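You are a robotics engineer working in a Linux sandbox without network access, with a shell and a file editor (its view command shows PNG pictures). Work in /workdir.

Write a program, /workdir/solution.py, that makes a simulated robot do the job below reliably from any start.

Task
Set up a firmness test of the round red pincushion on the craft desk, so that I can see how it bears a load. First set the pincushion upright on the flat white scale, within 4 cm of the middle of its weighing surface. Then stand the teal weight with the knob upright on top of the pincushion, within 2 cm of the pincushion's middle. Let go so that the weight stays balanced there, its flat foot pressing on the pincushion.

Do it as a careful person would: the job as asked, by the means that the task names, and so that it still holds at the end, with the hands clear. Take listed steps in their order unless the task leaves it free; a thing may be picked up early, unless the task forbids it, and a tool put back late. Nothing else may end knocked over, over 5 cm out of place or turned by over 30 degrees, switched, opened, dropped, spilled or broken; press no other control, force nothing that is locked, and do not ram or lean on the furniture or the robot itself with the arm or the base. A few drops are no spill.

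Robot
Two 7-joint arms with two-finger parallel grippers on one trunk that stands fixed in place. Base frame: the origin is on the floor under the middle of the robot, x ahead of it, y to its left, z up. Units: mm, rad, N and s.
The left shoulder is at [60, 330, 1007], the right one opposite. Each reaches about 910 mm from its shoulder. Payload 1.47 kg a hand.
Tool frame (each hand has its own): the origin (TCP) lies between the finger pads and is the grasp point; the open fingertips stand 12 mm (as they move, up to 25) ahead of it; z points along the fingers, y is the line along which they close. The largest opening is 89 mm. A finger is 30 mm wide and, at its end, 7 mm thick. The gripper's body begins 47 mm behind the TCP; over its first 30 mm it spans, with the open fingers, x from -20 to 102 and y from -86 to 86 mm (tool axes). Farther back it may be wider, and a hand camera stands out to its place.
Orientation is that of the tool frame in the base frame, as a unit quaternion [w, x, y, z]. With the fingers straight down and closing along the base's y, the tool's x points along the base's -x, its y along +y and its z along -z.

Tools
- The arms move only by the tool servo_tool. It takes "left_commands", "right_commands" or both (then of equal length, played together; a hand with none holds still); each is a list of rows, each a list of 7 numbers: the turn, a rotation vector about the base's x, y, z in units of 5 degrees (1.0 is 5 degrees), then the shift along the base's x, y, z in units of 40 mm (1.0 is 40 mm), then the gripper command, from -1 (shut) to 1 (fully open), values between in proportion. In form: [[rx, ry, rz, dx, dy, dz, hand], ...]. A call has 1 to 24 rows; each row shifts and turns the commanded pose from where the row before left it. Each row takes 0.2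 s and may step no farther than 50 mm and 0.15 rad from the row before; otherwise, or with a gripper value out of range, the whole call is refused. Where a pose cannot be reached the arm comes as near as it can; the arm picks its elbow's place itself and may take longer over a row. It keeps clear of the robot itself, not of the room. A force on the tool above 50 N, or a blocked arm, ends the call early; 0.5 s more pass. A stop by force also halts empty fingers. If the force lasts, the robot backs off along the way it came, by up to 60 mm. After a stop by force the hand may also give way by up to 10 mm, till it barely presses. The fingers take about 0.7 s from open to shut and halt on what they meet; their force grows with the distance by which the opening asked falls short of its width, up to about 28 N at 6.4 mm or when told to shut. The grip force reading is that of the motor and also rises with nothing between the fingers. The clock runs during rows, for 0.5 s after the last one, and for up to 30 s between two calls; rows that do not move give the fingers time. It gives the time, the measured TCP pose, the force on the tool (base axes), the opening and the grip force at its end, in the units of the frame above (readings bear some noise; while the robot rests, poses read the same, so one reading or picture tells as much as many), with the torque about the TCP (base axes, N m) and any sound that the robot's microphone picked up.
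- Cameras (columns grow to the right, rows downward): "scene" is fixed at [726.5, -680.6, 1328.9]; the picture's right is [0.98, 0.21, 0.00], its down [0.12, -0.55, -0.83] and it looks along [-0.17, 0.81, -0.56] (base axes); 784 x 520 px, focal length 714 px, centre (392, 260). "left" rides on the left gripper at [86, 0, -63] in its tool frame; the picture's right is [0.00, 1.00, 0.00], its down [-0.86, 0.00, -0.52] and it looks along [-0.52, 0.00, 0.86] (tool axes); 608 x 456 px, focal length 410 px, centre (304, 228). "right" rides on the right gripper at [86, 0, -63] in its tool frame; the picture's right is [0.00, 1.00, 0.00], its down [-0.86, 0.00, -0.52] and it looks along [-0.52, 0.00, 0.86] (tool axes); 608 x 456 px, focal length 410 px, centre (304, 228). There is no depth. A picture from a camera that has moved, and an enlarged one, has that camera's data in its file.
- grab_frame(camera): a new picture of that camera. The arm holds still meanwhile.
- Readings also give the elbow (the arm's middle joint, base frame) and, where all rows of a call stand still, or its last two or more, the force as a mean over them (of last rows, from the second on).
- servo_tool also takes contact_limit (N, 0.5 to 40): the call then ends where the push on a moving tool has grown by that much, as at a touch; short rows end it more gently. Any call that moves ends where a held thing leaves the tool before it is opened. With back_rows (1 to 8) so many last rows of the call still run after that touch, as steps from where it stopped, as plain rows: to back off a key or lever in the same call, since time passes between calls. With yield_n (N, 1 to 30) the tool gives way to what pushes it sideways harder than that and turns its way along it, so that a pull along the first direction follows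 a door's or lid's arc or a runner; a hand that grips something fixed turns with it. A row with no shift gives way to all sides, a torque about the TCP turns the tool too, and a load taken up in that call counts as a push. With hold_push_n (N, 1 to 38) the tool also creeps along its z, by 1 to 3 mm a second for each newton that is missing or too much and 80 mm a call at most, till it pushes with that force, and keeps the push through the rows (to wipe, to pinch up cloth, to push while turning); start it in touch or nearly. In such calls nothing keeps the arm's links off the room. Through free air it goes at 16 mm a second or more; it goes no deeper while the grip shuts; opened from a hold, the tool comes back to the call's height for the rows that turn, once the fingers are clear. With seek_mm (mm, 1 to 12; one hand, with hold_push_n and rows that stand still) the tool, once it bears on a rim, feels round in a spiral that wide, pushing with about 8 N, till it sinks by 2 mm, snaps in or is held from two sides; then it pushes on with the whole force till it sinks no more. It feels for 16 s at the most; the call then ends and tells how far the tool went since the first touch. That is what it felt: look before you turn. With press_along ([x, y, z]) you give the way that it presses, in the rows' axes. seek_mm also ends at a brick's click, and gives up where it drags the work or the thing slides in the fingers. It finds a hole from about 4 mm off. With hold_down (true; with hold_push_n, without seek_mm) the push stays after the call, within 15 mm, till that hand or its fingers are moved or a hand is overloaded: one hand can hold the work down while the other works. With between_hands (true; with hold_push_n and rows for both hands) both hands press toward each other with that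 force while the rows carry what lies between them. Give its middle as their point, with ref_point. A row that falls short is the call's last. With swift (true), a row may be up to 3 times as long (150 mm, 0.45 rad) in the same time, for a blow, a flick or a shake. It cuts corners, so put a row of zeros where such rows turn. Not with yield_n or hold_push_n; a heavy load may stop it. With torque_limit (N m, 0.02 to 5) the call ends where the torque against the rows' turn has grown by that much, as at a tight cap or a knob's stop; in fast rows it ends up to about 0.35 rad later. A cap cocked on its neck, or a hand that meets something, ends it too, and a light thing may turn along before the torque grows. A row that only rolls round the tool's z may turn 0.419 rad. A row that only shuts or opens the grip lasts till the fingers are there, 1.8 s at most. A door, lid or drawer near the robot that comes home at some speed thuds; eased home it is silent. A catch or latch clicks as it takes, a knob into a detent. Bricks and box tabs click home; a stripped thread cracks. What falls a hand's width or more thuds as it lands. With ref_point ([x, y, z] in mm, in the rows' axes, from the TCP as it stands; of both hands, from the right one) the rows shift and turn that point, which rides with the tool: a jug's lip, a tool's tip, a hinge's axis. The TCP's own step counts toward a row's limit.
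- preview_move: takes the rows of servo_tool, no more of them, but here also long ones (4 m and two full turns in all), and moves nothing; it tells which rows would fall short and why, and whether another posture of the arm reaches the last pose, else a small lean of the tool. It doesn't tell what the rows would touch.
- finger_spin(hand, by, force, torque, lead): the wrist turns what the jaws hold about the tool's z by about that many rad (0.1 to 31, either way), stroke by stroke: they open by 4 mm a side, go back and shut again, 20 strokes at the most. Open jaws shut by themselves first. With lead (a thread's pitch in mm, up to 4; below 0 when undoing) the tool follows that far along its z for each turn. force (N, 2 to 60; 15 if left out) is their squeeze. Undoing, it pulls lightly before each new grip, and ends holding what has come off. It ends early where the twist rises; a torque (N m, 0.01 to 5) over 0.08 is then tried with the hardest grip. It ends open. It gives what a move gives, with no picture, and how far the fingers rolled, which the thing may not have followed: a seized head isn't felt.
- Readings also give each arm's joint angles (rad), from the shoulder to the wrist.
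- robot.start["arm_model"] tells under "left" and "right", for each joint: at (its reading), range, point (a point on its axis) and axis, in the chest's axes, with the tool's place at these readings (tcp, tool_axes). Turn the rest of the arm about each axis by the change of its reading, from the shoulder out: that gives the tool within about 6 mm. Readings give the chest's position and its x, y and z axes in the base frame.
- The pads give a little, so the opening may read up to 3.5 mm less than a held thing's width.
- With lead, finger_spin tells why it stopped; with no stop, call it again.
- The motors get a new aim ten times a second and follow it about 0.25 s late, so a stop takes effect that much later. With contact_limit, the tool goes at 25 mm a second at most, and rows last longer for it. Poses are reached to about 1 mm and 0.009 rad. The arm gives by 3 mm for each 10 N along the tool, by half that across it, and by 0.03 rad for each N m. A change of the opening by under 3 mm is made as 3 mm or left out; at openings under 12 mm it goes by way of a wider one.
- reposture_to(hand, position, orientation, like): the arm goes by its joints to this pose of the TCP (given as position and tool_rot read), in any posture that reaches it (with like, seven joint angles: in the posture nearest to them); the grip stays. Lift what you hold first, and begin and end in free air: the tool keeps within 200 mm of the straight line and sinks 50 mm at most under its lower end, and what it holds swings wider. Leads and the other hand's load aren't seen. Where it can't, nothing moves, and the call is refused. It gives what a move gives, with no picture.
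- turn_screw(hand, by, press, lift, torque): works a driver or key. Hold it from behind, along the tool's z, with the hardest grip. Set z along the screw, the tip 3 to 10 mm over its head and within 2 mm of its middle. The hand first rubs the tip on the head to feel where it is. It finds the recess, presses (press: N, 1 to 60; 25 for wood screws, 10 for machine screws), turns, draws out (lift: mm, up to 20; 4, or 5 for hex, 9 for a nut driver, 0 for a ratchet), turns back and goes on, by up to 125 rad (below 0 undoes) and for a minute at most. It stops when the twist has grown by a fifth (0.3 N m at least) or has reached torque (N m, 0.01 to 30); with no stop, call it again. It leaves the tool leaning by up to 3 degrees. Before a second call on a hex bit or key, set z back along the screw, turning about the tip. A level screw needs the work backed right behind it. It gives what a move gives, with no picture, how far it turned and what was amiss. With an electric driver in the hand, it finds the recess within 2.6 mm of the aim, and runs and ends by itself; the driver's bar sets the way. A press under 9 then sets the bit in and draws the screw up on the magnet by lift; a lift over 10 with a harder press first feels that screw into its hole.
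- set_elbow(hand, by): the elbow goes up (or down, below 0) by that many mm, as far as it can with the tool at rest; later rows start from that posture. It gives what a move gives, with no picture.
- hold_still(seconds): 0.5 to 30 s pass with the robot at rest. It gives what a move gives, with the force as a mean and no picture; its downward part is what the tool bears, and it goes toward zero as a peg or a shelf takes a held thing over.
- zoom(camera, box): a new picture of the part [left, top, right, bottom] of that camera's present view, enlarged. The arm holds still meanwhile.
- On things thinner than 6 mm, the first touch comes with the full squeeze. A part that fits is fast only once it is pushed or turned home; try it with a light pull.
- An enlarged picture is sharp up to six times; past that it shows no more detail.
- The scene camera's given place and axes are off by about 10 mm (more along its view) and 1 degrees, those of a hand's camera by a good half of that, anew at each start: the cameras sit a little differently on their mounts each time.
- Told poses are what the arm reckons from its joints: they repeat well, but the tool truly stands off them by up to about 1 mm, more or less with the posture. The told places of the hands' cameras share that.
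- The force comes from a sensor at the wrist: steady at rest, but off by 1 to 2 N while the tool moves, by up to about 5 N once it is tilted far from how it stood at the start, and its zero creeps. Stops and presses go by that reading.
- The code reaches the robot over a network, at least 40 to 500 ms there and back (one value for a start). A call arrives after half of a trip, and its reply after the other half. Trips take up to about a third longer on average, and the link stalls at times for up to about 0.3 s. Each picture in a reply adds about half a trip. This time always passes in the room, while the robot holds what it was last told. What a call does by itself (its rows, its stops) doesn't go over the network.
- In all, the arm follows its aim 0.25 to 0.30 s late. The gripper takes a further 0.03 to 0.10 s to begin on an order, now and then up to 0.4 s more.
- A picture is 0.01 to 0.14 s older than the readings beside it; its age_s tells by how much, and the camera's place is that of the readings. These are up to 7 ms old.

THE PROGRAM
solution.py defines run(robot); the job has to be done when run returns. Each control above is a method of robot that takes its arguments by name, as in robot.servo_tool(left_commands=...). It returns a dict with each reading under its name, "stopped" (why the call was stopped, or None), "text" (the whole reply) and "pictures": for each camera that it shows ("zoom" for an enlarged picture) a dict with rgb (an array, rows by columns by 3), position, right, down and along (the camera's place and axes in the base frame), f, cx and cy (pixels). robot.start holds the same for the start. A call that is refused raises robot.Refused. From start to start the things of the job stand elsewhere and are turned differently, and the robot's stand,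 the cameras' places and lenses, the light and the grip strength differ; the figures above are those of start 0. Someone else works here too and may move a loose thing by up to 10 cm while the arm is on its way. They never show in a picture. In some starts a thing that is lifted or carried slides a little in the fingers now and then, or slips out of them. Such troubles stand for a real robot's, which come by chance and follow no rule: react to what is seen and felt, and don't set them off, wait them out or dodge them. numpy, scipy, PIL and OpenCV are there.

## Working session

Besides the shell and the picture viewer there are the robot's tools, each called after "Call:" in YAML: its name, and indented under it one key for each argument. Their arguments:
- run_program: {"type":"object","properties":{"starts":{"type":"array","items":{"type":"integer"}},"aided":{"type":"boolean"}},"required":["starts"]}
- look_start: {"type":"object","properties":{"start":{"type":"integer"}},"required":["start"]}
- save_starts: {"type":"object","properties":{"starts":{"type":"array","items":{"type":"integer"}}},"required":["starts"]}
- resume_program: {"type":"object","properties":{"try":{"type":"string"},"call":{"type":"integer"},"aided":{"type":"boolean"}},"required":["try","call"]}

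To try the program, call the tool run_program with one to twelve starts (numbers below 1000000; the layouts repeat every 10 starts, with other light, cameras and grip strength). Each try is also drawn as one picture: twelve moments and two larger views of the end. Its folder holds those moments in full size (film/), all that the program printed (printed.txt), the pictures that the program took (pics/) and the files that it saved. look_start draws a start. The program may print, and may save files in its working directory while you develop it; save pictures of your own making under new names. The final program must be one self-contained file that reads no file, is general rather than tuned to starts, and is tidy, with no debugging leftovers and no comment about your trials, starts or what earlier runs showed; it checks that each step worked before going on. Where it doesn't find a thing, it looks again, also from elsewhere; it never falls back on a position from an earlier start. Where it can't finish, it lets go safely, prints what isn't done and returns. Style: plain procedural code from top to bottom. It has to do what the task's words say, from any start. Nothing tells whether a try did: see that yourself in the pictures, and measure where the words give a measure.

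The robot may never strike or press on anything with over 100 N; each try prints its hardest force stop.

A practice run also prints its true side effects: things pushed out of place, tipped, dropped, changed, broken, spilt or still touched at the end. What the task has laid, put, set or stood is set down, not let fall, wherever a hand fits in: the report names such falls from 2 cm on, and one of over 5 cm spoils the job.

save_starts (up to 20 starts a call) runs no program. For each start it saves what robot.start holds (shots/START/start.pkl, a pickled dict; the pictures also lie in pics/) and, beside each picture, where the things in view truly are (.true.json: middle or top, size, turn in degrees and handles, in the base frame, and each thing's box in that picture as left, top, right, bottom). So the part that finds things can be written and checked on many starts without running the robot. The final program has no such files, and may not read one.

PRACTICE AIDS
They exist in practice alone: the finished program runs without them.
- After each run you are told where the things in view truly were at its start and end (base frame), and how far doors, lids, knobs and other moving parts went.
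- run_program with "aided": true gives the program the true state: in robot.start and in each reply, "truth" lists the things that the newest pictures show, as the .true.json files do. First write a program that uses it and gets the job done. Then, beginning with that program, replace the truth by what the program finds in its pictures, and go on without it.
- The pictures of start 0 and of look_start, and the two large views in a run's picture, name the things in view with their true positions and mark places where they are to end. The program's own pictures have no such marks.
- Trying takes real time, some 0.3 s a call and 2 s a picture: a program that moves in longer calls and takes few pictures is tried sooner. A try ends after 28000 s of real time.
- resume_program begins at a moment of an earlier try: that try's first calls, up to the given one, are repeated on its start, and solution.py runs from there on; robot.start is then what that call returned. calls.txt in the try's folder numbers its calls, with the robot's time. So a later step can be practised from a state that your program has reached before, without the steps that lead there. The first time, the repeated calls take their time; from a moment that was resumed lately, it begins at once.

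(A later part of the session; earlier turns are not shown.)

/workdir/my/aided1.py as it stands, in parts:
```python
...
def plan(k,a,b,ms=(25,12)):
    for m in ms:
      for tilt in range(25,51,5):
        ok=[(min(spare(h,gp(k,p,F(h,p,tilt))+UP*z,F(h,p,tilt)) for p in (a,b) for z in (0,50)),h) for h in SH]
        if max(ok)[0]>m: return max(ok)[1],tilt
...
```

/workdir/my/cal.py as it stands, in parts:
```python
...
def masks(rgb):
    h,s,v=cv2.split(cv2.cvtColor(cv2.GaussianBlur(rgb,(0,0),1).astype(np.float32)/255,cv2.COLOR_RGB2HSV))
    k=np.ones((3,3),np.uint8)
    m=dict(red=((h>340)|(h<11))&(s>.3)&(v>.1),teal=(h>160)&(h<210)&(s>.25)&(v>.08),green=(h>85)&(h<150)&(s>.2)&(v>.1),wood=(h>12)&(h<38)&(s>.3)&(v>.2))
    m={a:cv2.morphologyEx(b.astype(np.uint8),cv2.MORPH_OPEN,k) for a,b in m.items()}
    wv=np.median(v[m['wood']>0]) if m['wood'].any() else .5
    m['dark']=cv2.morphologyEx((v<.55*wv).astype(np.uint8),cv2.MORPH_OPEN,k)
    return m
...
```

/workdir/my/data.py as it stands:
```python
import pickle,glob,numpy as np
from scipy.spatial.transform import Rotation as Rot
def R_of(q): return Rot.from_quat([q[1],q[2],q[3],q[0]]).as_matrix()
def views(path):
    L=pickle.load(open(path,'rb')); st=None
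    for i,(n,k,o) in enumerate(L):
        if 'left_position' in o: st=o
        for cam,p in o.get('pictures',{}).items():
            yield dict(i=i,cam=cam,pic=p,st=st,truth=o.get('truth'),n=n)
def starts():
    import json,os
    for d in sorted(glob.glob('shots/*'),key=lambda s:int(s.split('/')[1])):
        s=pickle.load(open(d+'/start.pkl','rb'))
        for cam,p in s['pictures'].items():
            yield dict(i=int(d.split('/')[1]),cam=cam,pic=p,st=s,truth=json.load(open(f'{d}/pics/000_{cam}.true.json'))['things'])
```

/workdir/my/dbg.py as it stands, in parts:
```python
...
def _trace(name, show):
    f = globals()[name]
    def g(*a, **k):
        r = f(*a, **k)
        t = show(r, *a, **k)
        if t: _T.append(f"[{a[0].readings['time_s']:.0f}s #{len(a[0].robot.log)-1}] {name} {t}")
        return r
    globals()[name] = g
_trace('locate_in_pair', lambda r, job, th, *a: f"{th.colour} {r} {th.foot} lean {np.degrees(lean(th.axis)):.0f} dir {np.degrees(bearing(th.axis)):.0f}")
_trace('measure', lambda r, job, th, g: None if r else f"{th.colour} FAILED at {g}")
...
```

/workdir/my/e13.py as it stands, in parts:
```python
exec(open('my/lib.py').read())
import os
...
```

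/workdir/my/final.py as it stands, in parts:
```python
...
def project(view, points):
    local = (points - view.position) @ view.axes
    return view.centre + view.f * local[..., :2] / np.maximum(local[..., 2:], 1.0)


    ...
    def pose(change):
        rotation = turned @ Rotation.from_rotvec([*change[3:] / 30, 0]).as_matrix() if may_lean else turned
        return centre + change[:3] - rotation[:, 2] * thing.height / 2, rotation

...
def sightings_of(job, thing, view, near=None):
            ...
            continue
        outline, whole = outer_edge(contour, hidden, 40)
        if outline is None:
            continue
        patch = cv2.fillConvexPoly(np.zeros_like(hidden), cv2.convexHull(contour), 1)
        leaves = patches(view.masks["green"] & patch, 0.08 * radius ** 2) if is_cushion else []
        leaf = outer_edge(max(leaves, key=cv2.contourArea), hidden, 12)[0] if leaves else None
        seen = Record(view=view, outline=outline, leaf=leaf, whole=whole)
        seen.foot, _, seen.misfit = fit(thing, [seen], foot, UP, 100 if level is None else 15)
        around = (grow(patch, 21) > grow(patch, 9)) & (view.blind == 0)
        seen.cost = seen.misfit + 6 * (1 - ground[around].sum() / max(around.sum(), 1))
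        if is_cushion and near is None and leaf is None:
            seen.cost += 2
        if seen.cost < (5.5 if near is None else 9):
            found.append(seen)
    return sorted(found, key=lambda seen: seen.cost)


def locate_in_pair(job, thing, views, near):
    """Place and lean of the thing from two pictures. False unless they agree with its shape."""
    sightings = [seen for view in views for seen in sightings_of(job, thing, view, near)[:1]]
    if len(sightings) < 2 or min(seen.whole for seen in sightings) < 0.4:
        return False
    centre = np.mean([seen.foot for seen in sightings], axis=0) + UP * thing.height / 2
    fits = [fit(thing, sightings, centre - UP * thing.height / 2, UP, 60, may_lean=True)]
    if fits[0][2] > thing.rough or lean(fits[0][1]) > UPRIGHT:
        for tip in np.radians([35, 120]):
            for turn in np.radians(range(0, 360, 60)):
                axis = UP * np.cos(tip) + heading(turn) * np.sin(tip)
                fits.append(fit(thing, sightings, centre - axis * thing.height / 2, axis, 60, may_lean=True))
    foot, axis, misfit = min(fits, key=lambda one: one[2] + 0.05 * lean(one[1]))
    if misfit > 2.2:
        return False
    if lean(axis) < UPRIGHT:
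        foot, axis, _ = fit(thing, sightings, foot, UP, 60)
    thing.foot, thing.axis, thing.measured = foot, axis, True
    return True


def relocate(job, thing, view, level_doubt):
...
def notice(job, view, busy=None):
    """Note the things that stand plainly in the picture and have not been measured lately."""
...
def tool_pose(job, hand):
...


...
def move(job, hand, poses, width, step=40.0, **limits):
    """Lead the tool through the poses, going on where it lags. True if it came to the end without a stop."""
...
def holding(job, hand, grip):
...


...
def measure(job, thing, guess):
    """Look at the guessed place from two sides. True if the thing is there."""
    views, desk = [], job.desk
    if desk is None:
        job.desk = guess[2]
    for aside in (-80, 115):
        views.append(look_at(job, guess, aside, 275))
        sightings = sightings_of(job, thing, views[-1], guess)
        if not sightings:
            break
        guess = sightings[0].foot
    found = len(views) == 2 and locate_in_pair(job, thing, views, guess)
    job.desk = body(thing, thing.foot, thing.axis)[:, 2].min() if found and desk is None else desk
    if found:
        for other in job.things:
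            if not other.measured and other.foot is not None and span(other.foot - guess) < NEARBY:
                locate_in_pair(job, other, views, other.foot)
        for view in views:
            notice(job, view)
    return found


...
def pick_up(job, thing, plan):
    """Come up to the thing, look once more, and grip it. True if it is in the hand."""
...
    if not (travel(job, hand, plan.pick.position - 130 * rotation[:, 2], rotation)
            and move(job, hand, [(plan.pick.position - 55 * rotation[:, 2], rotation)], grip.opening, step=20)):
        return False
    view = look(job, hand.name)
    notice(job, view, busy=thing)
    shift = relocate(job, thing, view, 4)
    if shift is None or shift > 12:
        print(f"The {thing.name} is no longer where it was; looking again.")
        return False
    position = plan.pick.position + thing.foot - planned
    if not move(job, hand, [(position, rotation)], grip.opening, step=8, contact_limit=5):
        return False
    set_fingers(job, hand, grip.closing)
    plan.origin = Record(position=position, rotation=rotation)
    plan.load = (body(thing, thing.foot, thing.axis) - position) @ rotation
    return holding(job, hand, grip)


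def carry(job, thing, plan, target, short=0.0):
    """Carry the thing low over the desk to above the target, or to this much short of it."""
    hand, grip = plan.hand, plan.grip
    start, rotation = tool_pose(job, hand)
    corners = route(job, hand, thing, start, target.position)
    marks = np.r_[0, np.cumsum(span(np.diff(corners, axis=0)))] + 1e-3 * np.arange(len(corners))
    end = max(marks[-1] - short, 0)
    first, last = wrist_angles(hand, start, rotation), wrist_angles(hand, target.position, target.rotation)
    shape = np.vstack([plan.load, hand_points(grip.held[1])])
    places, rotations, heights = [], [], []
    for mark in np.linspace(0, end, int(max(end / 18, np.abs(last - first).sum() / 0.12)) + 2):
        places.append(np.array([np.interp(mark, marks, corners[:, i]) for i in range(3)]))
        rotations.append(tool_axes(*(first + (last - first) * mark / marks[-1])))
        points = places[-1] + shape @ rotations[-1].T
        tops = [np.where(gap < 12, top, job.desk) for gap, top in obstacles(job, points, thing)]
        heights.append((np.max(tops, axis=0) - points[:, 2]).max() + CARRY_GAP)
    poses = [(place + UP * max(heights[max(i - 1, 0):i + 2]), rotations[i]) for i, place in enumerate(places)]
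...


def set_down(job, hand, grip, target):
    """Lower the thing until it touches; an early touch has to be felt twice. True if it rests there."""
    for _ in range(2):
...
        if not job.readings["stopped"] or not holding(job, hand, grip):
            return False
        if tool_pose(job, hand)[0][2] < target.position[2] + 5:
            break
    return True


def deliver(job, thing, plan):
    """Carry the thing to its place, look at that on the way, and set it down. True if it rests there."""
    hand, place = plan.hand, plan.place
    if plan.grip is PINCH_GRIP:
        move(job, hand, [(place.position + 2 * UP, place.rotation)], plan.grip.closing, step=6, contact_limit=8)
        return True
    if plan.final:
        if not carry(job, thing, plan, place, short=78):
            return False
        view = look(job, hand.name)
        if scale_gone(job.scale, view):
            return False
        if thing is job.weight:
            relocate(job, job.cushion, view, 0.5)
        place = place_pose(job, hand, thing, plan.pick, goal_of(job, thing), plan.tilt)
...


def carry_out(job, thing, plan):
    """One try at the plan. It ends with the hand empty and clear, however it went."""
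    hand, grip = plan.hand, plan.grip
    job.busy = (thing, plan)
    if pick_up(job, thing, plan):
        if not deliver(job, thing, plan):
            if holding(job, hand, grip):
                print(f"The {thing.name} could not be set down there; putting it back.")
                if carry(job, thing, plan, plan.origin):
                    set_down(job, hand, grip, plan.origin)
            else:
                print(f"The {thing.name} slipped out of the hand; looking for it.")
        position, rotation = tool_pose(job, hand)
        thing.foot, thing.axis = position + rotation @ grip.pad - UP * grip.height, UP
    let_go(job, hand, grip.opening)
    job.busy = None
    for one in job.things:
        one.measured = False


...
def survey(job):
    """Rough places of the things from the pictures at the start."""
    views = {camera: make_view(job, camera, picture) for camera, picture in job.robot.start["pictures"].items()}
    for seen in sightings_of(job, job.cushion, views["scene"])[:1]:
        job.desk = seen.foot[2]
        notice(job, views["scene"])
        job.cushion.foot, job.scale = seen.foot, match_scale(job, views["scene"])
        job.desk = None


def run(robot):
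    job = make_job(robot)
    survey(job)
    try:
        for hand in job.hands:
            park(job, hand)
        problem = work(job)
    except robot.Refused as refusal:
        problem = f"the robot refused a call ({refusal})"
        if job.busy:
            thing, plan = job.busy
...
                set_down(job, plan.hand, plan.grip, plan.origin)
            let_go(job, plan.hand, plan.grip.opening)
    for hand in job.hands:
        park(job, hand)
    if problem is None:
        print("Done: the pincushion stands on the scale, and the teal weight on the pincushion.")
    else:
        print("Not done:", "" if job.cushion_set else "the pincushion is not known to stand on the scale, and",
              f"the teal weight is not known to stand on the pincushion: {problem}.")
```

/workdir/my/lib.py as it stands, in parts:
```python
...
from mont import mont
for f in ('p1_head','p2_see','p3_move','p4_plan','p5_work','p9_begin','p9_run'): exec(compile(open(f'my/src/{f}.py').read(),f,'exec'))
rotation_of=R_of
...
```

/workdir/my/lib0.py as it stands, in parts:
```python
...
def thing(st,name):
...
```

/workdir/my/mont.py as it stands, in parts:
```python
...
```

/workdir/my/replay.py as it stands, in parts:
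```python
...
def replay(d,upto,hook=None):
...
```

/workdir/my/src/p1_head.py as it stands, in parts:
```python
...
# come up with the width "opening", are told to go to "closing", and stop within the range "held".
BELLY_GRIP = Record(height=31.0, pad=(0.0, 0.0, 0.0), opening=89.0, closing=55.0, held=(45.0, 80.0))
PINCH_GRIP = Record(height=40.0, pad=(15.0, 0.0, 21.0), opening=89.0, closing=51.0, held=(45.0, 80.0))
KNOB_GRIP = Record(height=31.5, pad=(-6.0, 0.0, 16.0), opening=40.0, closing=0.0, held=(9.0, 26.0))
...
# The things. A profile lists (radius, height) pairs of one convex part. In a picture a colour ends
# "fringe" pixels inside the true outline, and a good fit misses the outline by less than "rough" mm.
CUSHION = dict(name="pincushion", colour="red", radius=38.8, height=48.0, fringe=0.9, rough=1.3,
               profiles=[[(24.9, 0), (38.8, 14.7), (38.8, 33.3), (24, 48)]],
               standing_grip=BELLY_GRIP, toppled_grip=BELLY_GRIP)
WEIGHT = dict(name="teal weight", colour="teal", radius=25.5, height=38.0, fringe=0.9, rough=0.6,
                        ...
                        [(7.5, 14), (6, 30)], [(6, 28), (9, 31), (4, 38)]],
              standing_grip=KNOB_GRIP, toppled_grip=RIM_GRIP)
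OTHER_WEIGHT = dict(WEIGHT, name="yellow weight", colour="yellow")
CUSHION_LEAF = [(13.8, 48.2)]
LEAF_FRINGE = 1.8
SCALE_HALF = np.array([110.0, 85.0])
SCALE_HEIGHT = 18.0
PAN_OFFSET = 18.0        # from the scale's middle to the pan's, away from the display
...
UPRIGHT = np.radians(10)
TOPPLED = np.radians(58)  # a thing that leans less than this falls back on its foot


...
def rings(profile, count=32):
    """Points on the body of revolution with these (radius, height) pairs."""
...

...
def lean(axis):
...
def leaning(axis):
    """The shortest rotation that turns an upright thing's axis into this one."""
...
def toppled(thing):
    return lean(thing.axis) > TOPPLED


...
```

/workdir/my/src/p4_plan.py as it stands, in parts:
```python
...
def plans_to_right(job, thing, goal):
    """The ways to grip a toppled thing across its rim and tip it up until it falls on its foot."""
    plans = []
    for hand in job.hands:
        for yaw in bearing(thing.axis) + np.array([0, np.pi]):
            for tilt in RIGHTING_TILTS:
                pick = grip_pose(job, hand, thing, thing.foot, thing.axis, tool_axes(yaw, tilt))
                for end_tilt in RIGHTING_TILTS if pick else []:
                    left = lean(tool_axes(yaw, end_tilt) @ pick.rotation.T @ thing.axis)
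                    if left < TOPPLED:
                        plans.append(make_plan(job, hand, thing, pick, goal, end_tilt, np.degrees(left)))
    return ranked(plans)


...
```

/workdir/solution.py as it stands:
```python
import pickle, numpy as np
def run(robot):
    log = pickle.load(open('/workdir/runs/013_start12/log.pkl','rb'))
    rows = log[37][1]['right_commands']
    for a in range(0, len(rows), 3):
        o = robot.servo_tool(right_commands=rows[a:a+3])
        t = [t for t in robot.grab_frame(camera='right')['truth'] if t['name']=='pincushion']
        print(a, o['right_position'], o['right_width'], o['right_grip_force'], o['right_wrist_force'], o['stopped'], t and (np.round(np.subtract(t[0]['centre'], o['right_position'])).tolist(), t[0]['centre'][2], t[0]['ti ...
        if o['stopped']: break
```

View /workdir/my/z.png

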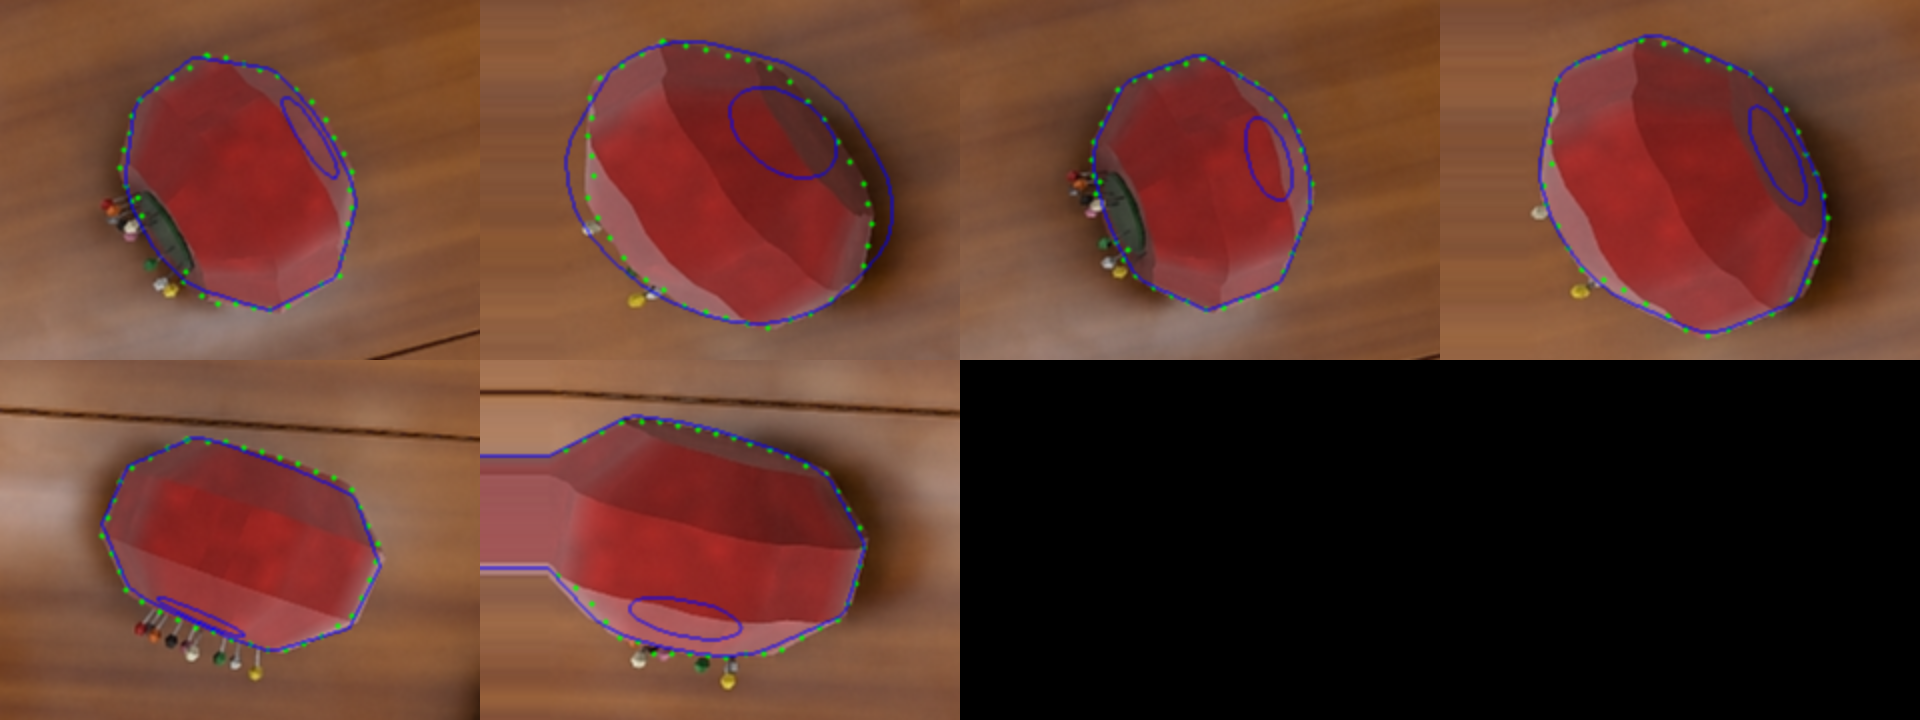

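```bash
cd /workdir; export OMP_NUM_THREADS=1 OPENBLAS_NUM_THREADS=1; cat > my/sub.py <<'E'
def sub(f, pairs):
    p=f'my/src/{f}.py'; s=open(p).read()
    for a,b in pairs:
        assert s.count(a)==1,(f,a,s.count(a))
        s=s.replace(a,b)
    open(p,'w').write(s)
E
python - <<'E'
exec(open('my/sub.py').read())
sub('p1_head',[
('BELLY_GRIP = Record(height=31.0,','BELLY_GRIP = Record(height=34.0,'),
('PINCH_GRIP = Record','MIDDLE_GRIP = Record(height=24.0, pad=(0.0, 0.0, 9.0), opening=89.0, closing=50.0, held=(45.0, 80.0))\nPINCH_GRIP = Record'),
('''by less than "rough" mm.
''','''by less than "rough" mm.
# A thing that leans by less than "tipping" falls back on its foot.
'''),
('standing_grip=BELLY_GRIP, toppled_grip=BELLY_GRIP)','tipping=np.radians(40), standing_grip=BELLY_GRIP, toppled_grip=MIDDLE_GRIP)'),
('standing_grip=KNOB_GRIP,','tipping=np.radians(58), standing_grip=KNOB_GRIP,'),
('TOPPLED = np.radians(58)  # a thing that leans less than this falls back on its foot\n',''),
('lean(thing.axis) > TOPPLED','lean(thing.axis) > thing.tipping'),
('LEAF_FRINGE = 1.8\n','LEAF_FRINGE = 1.8\nCUSHION_CROWN = [(14, 48), (22, 62)]   # the leaf and the pins\n'),
])
sub('p2_see',[
('''def locate_in_pair(''','''def crown_signs(view, foot, axis):
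    """How much speaks for the pincushion's top at this end: its colours there, or else that it is hidden."""
    corners = project(view, foot + rings(CUSHION_CROWN) @ leaning(axis).T)
    crown = cv2.fillConvexPoly(np.zeros_like(view.blind), cv2.convexHull(corners.astype(np.int32)), 1)
    colours = view.masks["green"] | view.masks["yellow"] | view.masks["teal"]
    return np.count_nonzero(crown & colours) + axis @ (foot - view.position) / 30


def locate_in_pair('''),
('''np.radians([35, 120])''','''np.radians([35, 90, 125])'''),
('''        foot, axis, _ = fit(thing, sightings, foot, UP, 60)
''','''        foot, axis, _ = fit(thing, sightings, foot, UP, 60)
    if thing is job.cushion:
        foot, axis = max((foot, axis), (foot + axis * thing.height, -axis),
                         key=lambda end: sum(crown_signs(view, *end) for view in views))
'''),
('100 if level is None else 15)','100 if level is None else 5 if near is None else 15)'),
])
sub('p3_move',[
('''        for view in views:
            notice(job, view)
    return found''','''        for view in job.views if desk is None else views:
            notice(job, view)
    return found'''),
])
sub('p4_plan',[
('''until it falls on its foot."""''','''until it falls on its foot.

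    What lies upside down is first laid on its side.
    """'''),
('if left < TOPPLED:','if left < max(thing.tipping, lean(thing.axis) - np.radians(80)):'),
])
sub('p9_begin',[('''        notice(job, views["scene"])
''','')])
sub('p5_work',[
('''    return holding(job, hand, grip)


def carry(job, thing, plan, target, short=0.0):
    """Carry the thing low over the desk to above the target, or to this much short of it."""
''','''    return grip is PINCH_GRIP or holding(job, hand, grip)


def low_way(job, thing, plan, target, short=0.0):
    """Poses that take the thing low over the desk to above the target, or to this much short of it."""
'''),
('''    poses = [(place + UP * max(heights[max(i - 1, 0):i + 2]), rotations[i]) for i, place in enumerate(places)]
    return move(job, hand, poses, grip.closing, step=20) and holding(job, hand, grip)
''','''    return [(place + UP * max(heights[max(i - 1, 0):i + 2]), rotations[i]) for i, place in enumerate(places)]


def carry(job, plan, poses):
    """True if the hand has gone through the poses and still holds the thing."""
    return move(job, plan.hand, poses, plan.grip.closing, step=20) and holding(job, plan.hand, plan.grip)


def hangs_low(job, plan):
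    """Feel toward the desk: a thing that meets it early has slid down in the fingers."""
    position, rotation = tool_pose(job, plan.hand)
    move(job, plan.hand, [(position - 0.6 * CARRY_GAP * UP, rotation)], plan.grip.closing, step=3, contact_limit=3)
    return bool(job.readings["stopped"])
'''),
('def set_down(job, hand, grip, target):','def set_down(job, plan, position, rotation):'),
('''        move(job, hand, [(target.position - 12 * UP, target.rotation)], grip.closing, step=3, contact_limit=3)
        if not job.readings["stopped"] or not holding(job, hand, grip):
            return False
        if tool_pose(job, hand)[0][2] < target.position[2] + 5:
            break
    return True
''','''        move(job, plan.hand, [(position - 12 * UP, rotation)], plan.grip.closing, step=3, contact_limit=3)
        if not job.readings["stopped"] or not holding(job, plan.hand, plan.grip):
            return False
        if tool_pose(job, plan.hand)[0][2] < position[2] + 5:
            break
    return True


def take_to(job, thing, plan, target):
    """Carry the thing to the target and set it down. True if it rests there."""
    way = low_way(job, thing, plan, target)
    return carry(job, plan, way) and set_down(job, plan, target.position, target.rotation)
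'''),
('''    if plan.final:
        if not carry(job, thing, plan, place, short=78):
''','''    way = low_way(job, thing, plan, place)
    level = list(takewhile(lambda pose: pose[0][2] < way[0][0][2] + 8, way))
    if thing is job.cushion and 2 < len(level) < len(way):
        if not carry(job, plan, level):
            return False
        if hangs_low(job, plan):
            print("The pincushion has slid in the fingers and might catch on an edge; gripping it anew.")
            return set_down(job, plan, level[-1][0] - CARRY_GAP * UP, level[-1][1])
    if plan.final:
        if not carry(job, plan, low_way(job, thing, plan, place, short=78)):
'''),
('return place is not None and carry(job, thing, plan, place) and set_down(job, hand, plan.grip, place)','return place is not None and take_to(job, thing, plan, place)'),
('''                if carry(job, thing, plan, plan.origin):
                    set_down(job, hand, grip, plan.origin)
''','''                take_to(job, thing, plan, plan.origin)
'''),
])
sub('p9_run',[
('''            if holding(job, plan.hand, plan.grip) and carry(job, thing, plan, plan.origin):
                set_down(job, plan.hand, plan.grip, plan.origin)
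''','''            if holding(job, plan.hand, plan.grip):
                take_to(job, thing, plan, plan.origin)
'''),
])
s=open('my/dbg.py').read()
import re
s=re.sub(r"_trace\('set_down'.*\n","""_trace('set_down', lambda r, job, p, P, R: f"{r} {np.round(tool_pose(job,p.hand)[0]-P,1).tolist()}")
_trace('hangs_low', lambda r, job, p: f"{r} {tool_pose(job,p.hand)[0]}")
""",s)
open('my/dbg.py','w').write(s)
E
cat > my/e15.py <<'E'
import sys,glob; sys.path.insert(0,'my')
from replay import *
np.set_printoptions(precision=1,suppress=True,linewidth=170)
N={}; exec(open('my/lib.py').read(),N)
def hook(G):
    lp=G['locate_in_pair']
    def locate(job,thing,views,near):
        r=lp(job,thing,views,near)
        if r and thing is job.cushion:
            f,a=thing.foot,thing.axis
            out.append((round(np.degrees(G['lean'](a))),[int(sum(N['crown_signs'](v,*e) for v in views)) for e in ((f,a),(f+48*a,-a))]))
        return r
    G['locate_in_pair']=locate; G['print']=lambda *a:None
for d in sorted(glob.glob('runs/00[89]_*')+glob.glob('runs/01[23]_*')):
    out=[]
    try: replay(d,999,hook)
    except Exception as e: out.append(repr(e))
    print(d[5:],' '.join(f'{o[0]}:{o[1][0]}/{o[1][1]}' for o in out if not isinstance(o,str)))
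E
python my/e15.py 2>&1 | grep -v stopped | cut -c1-200
```

```text
008_start20 0:2921/443 0:3167/868 0:2801/776 0:9605/2942
008_start21 0:2692/539 0:3562/561 0:3094/678 0:10881/3003
008_start22 0:3239/931 0:3535/989 0:9218/2501
008_start23 0:3231/684 0:3601/868 0:12852/3198
008_start24 0:2925/631 0:3054/520 0:3089/473 0:10618/2371
008_start25 0:3263/758 0:3269/802 0:11749/2807
008_start26 0:3043/672 0:3227/873 0:3459/987 0:3429/1014 0:3478/1007 0:3494/1020 0:11755/3377
008_start27 0:3748/1062 0:3823/1027 0:11459/3384
008_start28 0:3232/783 0:3302/978 0:3018/688 0:10486/2950
008_start29 0:2258/715 0:2861/931 0:2865/890 0:10313/3213
009_start2 0:2672/704 0:2514/41
009_start5 0:4143/774 0:3387/699 0:3389/764 0:2985/817 0:2983/824 0:3024/837 0:2999/807 0:3032/821 0:3031/828 0:3028/793 0:3021/794 0:10377/2975
009_start7 0:3268/996 0:3254/917 0:3218/954 0:7654/4070 0:7184/4010 0:7180/4007 0:12981/3494
012_start0 0:2756/491 0:3040/844 0:2503/206 0:2896/515 0:3162/909 0:11202/3098
012_start1 0:2856/384 0:2756/107 0:3189/449 0:3715/757 0:13046/3169
012_start10 0:2721/510 0:2473/295 0:2829/634 0:2996/947 0:2983/957 0:3314/848 0:11140/3282
012_start11 0:2849/443 0:2667/131 0:3106/388 0:3337/715 0:11560/3044
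012_start19 0:2593/540 0:2559/110 0:2608/187 0:2928/466 0:3083/880 0:11071/3073
012_start2 0:2686/737 0:2574/243 0:3052/675 0:3399/1033 0:11537/3026
012_start6 0:3253/658 0:3328/1788 0:3282/880 0:3323/930 0:11603/3452
012_start9 0:3560/326 0:2878/245
013_start1 0:2832/381 0:2984/114 0:3492/392 0:3788/745 0:13461/3099
013_start12 0:2809/711 0:2813/1650 57:-10/187 89:-1/264 92:92/-3 0:3259/992 0:3233/800 0:3325/805 0:10977/3011
013_start16 0:3391/1100 0:3033/219 0:3439/599 0:3587/902 0:3650/1012 0:3785/987 0:3743/1001 0:3761/1015 0:12461/3565
013_start20 0:2912/462 0:2605/272 0:3013/574 0:3167/872 0:9519/2848
013_start21 0:2686/538 0:2620/186 0:3059/507 0:2991/741 0:3171/759 0:10873/3019
013_start22 0:3182/943 0:3353/1631 0:2704/144 0:2608/93 0:2582/89 0:2606/100 0:2599/87 0:2632/84 0:2568/87 0:2581/78 0:2606/102 0:2640/101 0:2600/93 0:2605/95
013_start29 0:2221/711 0:2426/279
013_start9 0:3606/308 0:2885/227 0:3170/370 0:3421/921 0:11411/3214Traceback (most recent call last):
  File "<stdin>", line 48, in <module>
  File "<string>", line 4, in sub
AssertionError: ('p9_begin', '        notice(job, views["scene"])\n', 0)
```

```bash
cd /workdir; export OMP_NUM_THREADS=1 OPENBLAS_NUM_THREADS=1; python - <<'E'
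exec(open('my/sub.py').read())
sub('p9_run',[('''        notice(job, views["scene"])
''','')])
sub('p5_work',[
('''    return holding(job, hand, grip)


def carry(job, thing, plan, target, short=0.0):
    """Carry the thing low over the desk to above the target, or to this much short of it."""
''','''    return grip is PINCH_GRIP or holding(job, hand, grip)


def low_way(job, thing, plan, target, short=0.0):
    """Poses that take the thing low over the desk to above the target, or to this much short of it."""
'''),
('''    poses = [(place + UP * max(heights[max(i - 1, 0):i + 2]), rotations[i]) for i, place in enumerate(places)]
    return move(job, hand, poses, grip.closing, step=20) and holding(job, hand, grip)
''','''    return [(place + UP * max(heights[max(i - 1, 0):i + 2]), rotations[i]) for i, place in enumerate(places)]


def carry(job, plan, poses):
    """True if the hand has gone through the poses and still holds the thing."""
    return move(job, plan.hand, poses, plan.grip.closing, step=20) and holding(job, plan.hand, plan.grip)


def hangs_low(job, plan):
    """Feel toward the desk: a thing that meets it early has slid down in the fingers."""
    position, rotation = tool_pose(job, plan.hand)
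    move(job, plan.hand, [(position - 0.6 * CARRY_GAP * UP, rotation)], plan.grip.closing, step=3, contact_limit=3)
    return bool(job.readings["stopped"])
'''),
('def set_down(job, hand, grip, target):','def set_down(job, plan, position, rotation):'),
('''        move(job, hand, [(target.position - 12 * UP, target.rotation)], grip.closing, step=3, contact_limit=3)
        if not job.readings["stopped"] or not holding(job, hand, grip):
            return False
        if tool_pose(job, hand)[0][2] < target.position[2] + 5:
            break
    return True
''','''        move(job, plan.hand, [(position - 12 * UP, rotation)], plan.grip.closing, step=3, contact_limit=3)
        if not job.readings["stopped"] or not holding(job, plan.hand, plan.grip):
            return False
        if tool_pose(job, plan.hand)[0][2] < position[2] + 5:
            break
    return True


def take_to(job, thing, plan, target):
    """Carry the thing to the target and set it down. True if it rests there."""
    way = low_way(job, thing, plan, target)
    return carry(job, plan, way) and set_down(job, plan, target.position, target.rotation)
'''),
('''    if plan.final:
        if not carry(job, thing, plan, place, short=78):
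''','''    way = low_way(job, thing, plan, place)
    level = list(takewhile(lambda pose: pose[0][2] < way[0][0][2] + 8, way))
    if thing is job.cushion and 2 < len(level) < len(way):
        if not carry(job, plan, level):
            return False
        if hangs_low(job, plan):
            print("The pincushion has slid in the fingers and might catch on an edge; gripping it anew.")
            return set_down(job, plan, level[-1][0] - CARRY_GAP * UP, level[-1][1])
    if plan.final:
        if not carry(job, plan, low_way(job, thing, plan, place, short=78)):
'''),
('return place is not None and carry(job, thing, plan, place) and set_down(job, hand, plan.grip, place)','return place is not None and take_to(job, thing, plan, place)'),
('''                if carry(job, thing, plan, plan.origin):
                    set_down(job, hand, grip, plan.origin)
''','''                take_to(job, thing, plan, plan.origin)
'''),
])
sub('p9_run',[
('''            if holding(job, plan.hand, plan.grip) and carry(job, thing, plan, plan.origin):
                set_down(job, plan.hand, plan.grip, plan.origin)
''','''            if holding(job, plan.hand, plan.grip):
                take_to(job, thing, plan, plan.origin)
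'''),
])
s=open('my/dbg.py').read()
import re
s=re.sub(r"_trace\('set_down'.*\n","""_trace('set_down', lambda r, job, p, P, R: f"{r} {np.round(tool_pose(job,p.hand)[0]-P,1).tolist()}")
_trace('hangs_low', lambda r, job, p: f"{r} {tool_pose(job,p.hand)[0]}")
""",s)
open('my/dbg.py','w').write(s)
E
sed -n 1,125p my/src/p5_work.py
```

```text
# ---------------------------------------------------------------- handling

def pick_up(job, thing, plan):
    """Come up to the thing, look once more, and grip it. True if it is in the hand."""
    hand, rotation, planned, grip = plan.hand, plan.pick.rotation, thing.foot, plan.grip
    if not (travel(job, hand, plan.pick.position - 130 * rotation[:, 2], rotation)
            and move(job, hand, [(plan.pick.position - 55 * rotation[:, 2], rotation)], grip.opening, step=20)):
        return False
    view = look(job, hand.name)
    notice(job, view, busy=thing)
    shift = relocate(job, thing, view, 4)
    if shift is None or shift > 12:
        print(f"The {thing.name} is no longer where it was; looking again.")
        return False
    position = plan.pick.position + thing.foot - planned
    if not move(job, hand, [(position, rotation)], grip.opening, step=8, contact_limit=5):
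        return False
    set_fingers(job, hand, grip.closing)
    plan.origin = Record(position=position, rotation=rotation)
    plan.load = (body(thing, thing.foot, thing.axis) - position) @ rotation
    return grip is PINCH_GRIP or holding(job, hand, grip)


def low_way(job, thing, plan, target, short=0.0):
    """Poses that take the thing low over the desk to above the target, or to this much short of it."""
    hand, grip = plan.hand, plan.grip
    start, rotation = tool_pose(job, hand)
    corners = route(job, hand, thing, start, target.position)
    marks = np.r_[0, np.cumsum(span(np.diff(corners, axis=0)))] + 1e-3 * np.arange(len(corners))
    end = max(marks[-1] - short, 0)
    first, last = wrist_angles(hand, start, rotation), wrist_angles(hand, target.position, target.rotation)
    shape = np.vstack([plan.load, hand_points(grip.held[1])])
    places, rotations, heights = [], [], []
    for mark in np.linspace(0, end, int(max(end / 18, np.abs(last - first).sum() / 0.12)) + 2):
        places.append(np.array([np.interp(mark, marks, corners[:, i]) for i in range(3)]))
        rotations.append(tool_axes(*(first + (last - first) * mark / marks[-1])))
        points = places[-1] + shape @ rotations[-1].T
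        tops = [np.where(gap < 12, top, job.desk) for gap, top in obstacles(job, points, thing)]
        heights.append((np.max(tops, axis=0) - points[:, 2]).max() + CARRY_GAP)
    return [(place + UP * max(heights[max(i - 1, 0):i + 2]), rotations[i]) for i, place in enumerate(places)]


def carry(job, plan, poses):
    """True if the hand has gone through the poses and still holds the thing."""
    return move(job, plan.hand, poses, plan.grip.closing, step=20) and holding(job, plan.hand, plan.grip)


def hangs_low(job, plan):
    """Feel toward the desk: a thing that meets it early has slid down in the fingers."""
    position, rotation = tool_pose(job, plan.hand)
    move(job, plan.hand, [(position - 0.6 * CARRY_GAP * UP, rotation)], plan.grip.closing, step=3, contact_limit=3)
    return bool(job.readings["stopped"])


def set_down(job, plan, position, rotation):
    """Lower the thing until it touches; an early touch has to be felt twice. True if it rests there."""
    for _ in range(2):
        move(job, plan.hand, [(position - 12 * UP, rotation)], plan.grip.closing, step=3, contact_limit=3)
        if not job.readings["stopped"] or not holding(job, plan.hand, plan.grip):
            return False
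        if tool_pose(job, plan.hand)[0][2] < position[2] + 5:
            break
    return True


def take_to(job, thing, plan, target):
    """Carry the thing to the target and set it down. True if it rests there."""
    way = low_way(job, thing, plan, target)
    return carry(job, plan, way) and set_down(job, plan, target.position, target.rotation)


def deliver(job, thing, plan):
    """Carry the thing to its place, look at that on the way, and set it down. True if it rests there."""
    hand, place = plan.hand, plan.place
    if plan.grip is PINCH_GRIP:
        move(job, hand, [(place.position + 2 * UP, place.rotation)], plan.grip.closing, step=6, contact_limit=8)
        return True
    way = low_way(job, thing, plan, place)
    level = list(takewhile(lambda pose: pose[0][2] < way[0][0][2] + 8, way))
    if thing is job.cushion and 2 < len(level) < len(way):
        if not carry(job, plan, level):
            return False
        if hangs_low(job, plan):
            print("The pincushion has slid in the fingers and might catch on an edge; gripping it anew.")
            return set_down(job, plan, level[-1][0] - CARRY_GAP * UP, level[-1][1])
    if plan.final:
        if not carry(job, plan, low_way(job, thing, plan, place, short=78)):
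            return False
        view = look(job, hand.name)
        if scale_gone(job.scale, view):
            return False
        if thing is job.weight:
            relocate(job, job.cushion, view, 0.5)
        place = place_pose(job, hand, thing, plan.pick, goal_of(job, thing), plan.tilt)
    return place is not None and take_to(job, thing, plan, place)


def carry_out(job, thing, plan):
    """One try at the plan. It ends with the hand empty and clear, however it went."""
    hand, grip = plan.hand, plan.grip
    job.busy = (thing, plan)
    if pick_up(job, thing, plan):
        if not deliver(job, thing, plan):
            if holding(job, hand, grip):
                print(f"The {thing.name} could not be set down there; putting it back.")
                take_to(job, thing, plan, plan.origin)
            else:
                print(f"The {thing.name} slipped out of the hand; looking for it.")
        position, rotation = tool_pose(job, hand)
        thing.foot, thing.axis = position + rotation @ grip.pad - UP * grip.height, UP
    let_go(job, hand, grip.opening)
    job.busy = None
    for one in job.things:
        one.measured = False


def bring(job, thing, aside=False):
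    """One try at taking the thing to its goal, or else to a free spot. False if there is no way."""
    plan = None
    if not aside and not toppled(thing):
        plan = first_feasible(job, plans_between(job, thing, thing.foot, thing.axis, goal_of(job, thing)))
    if plan:
        plan.final = True
    plan = plan or first_feasible(job, plans_to_spot(job, thing))
    if not plan and thing is job.cushion and not aside:
```

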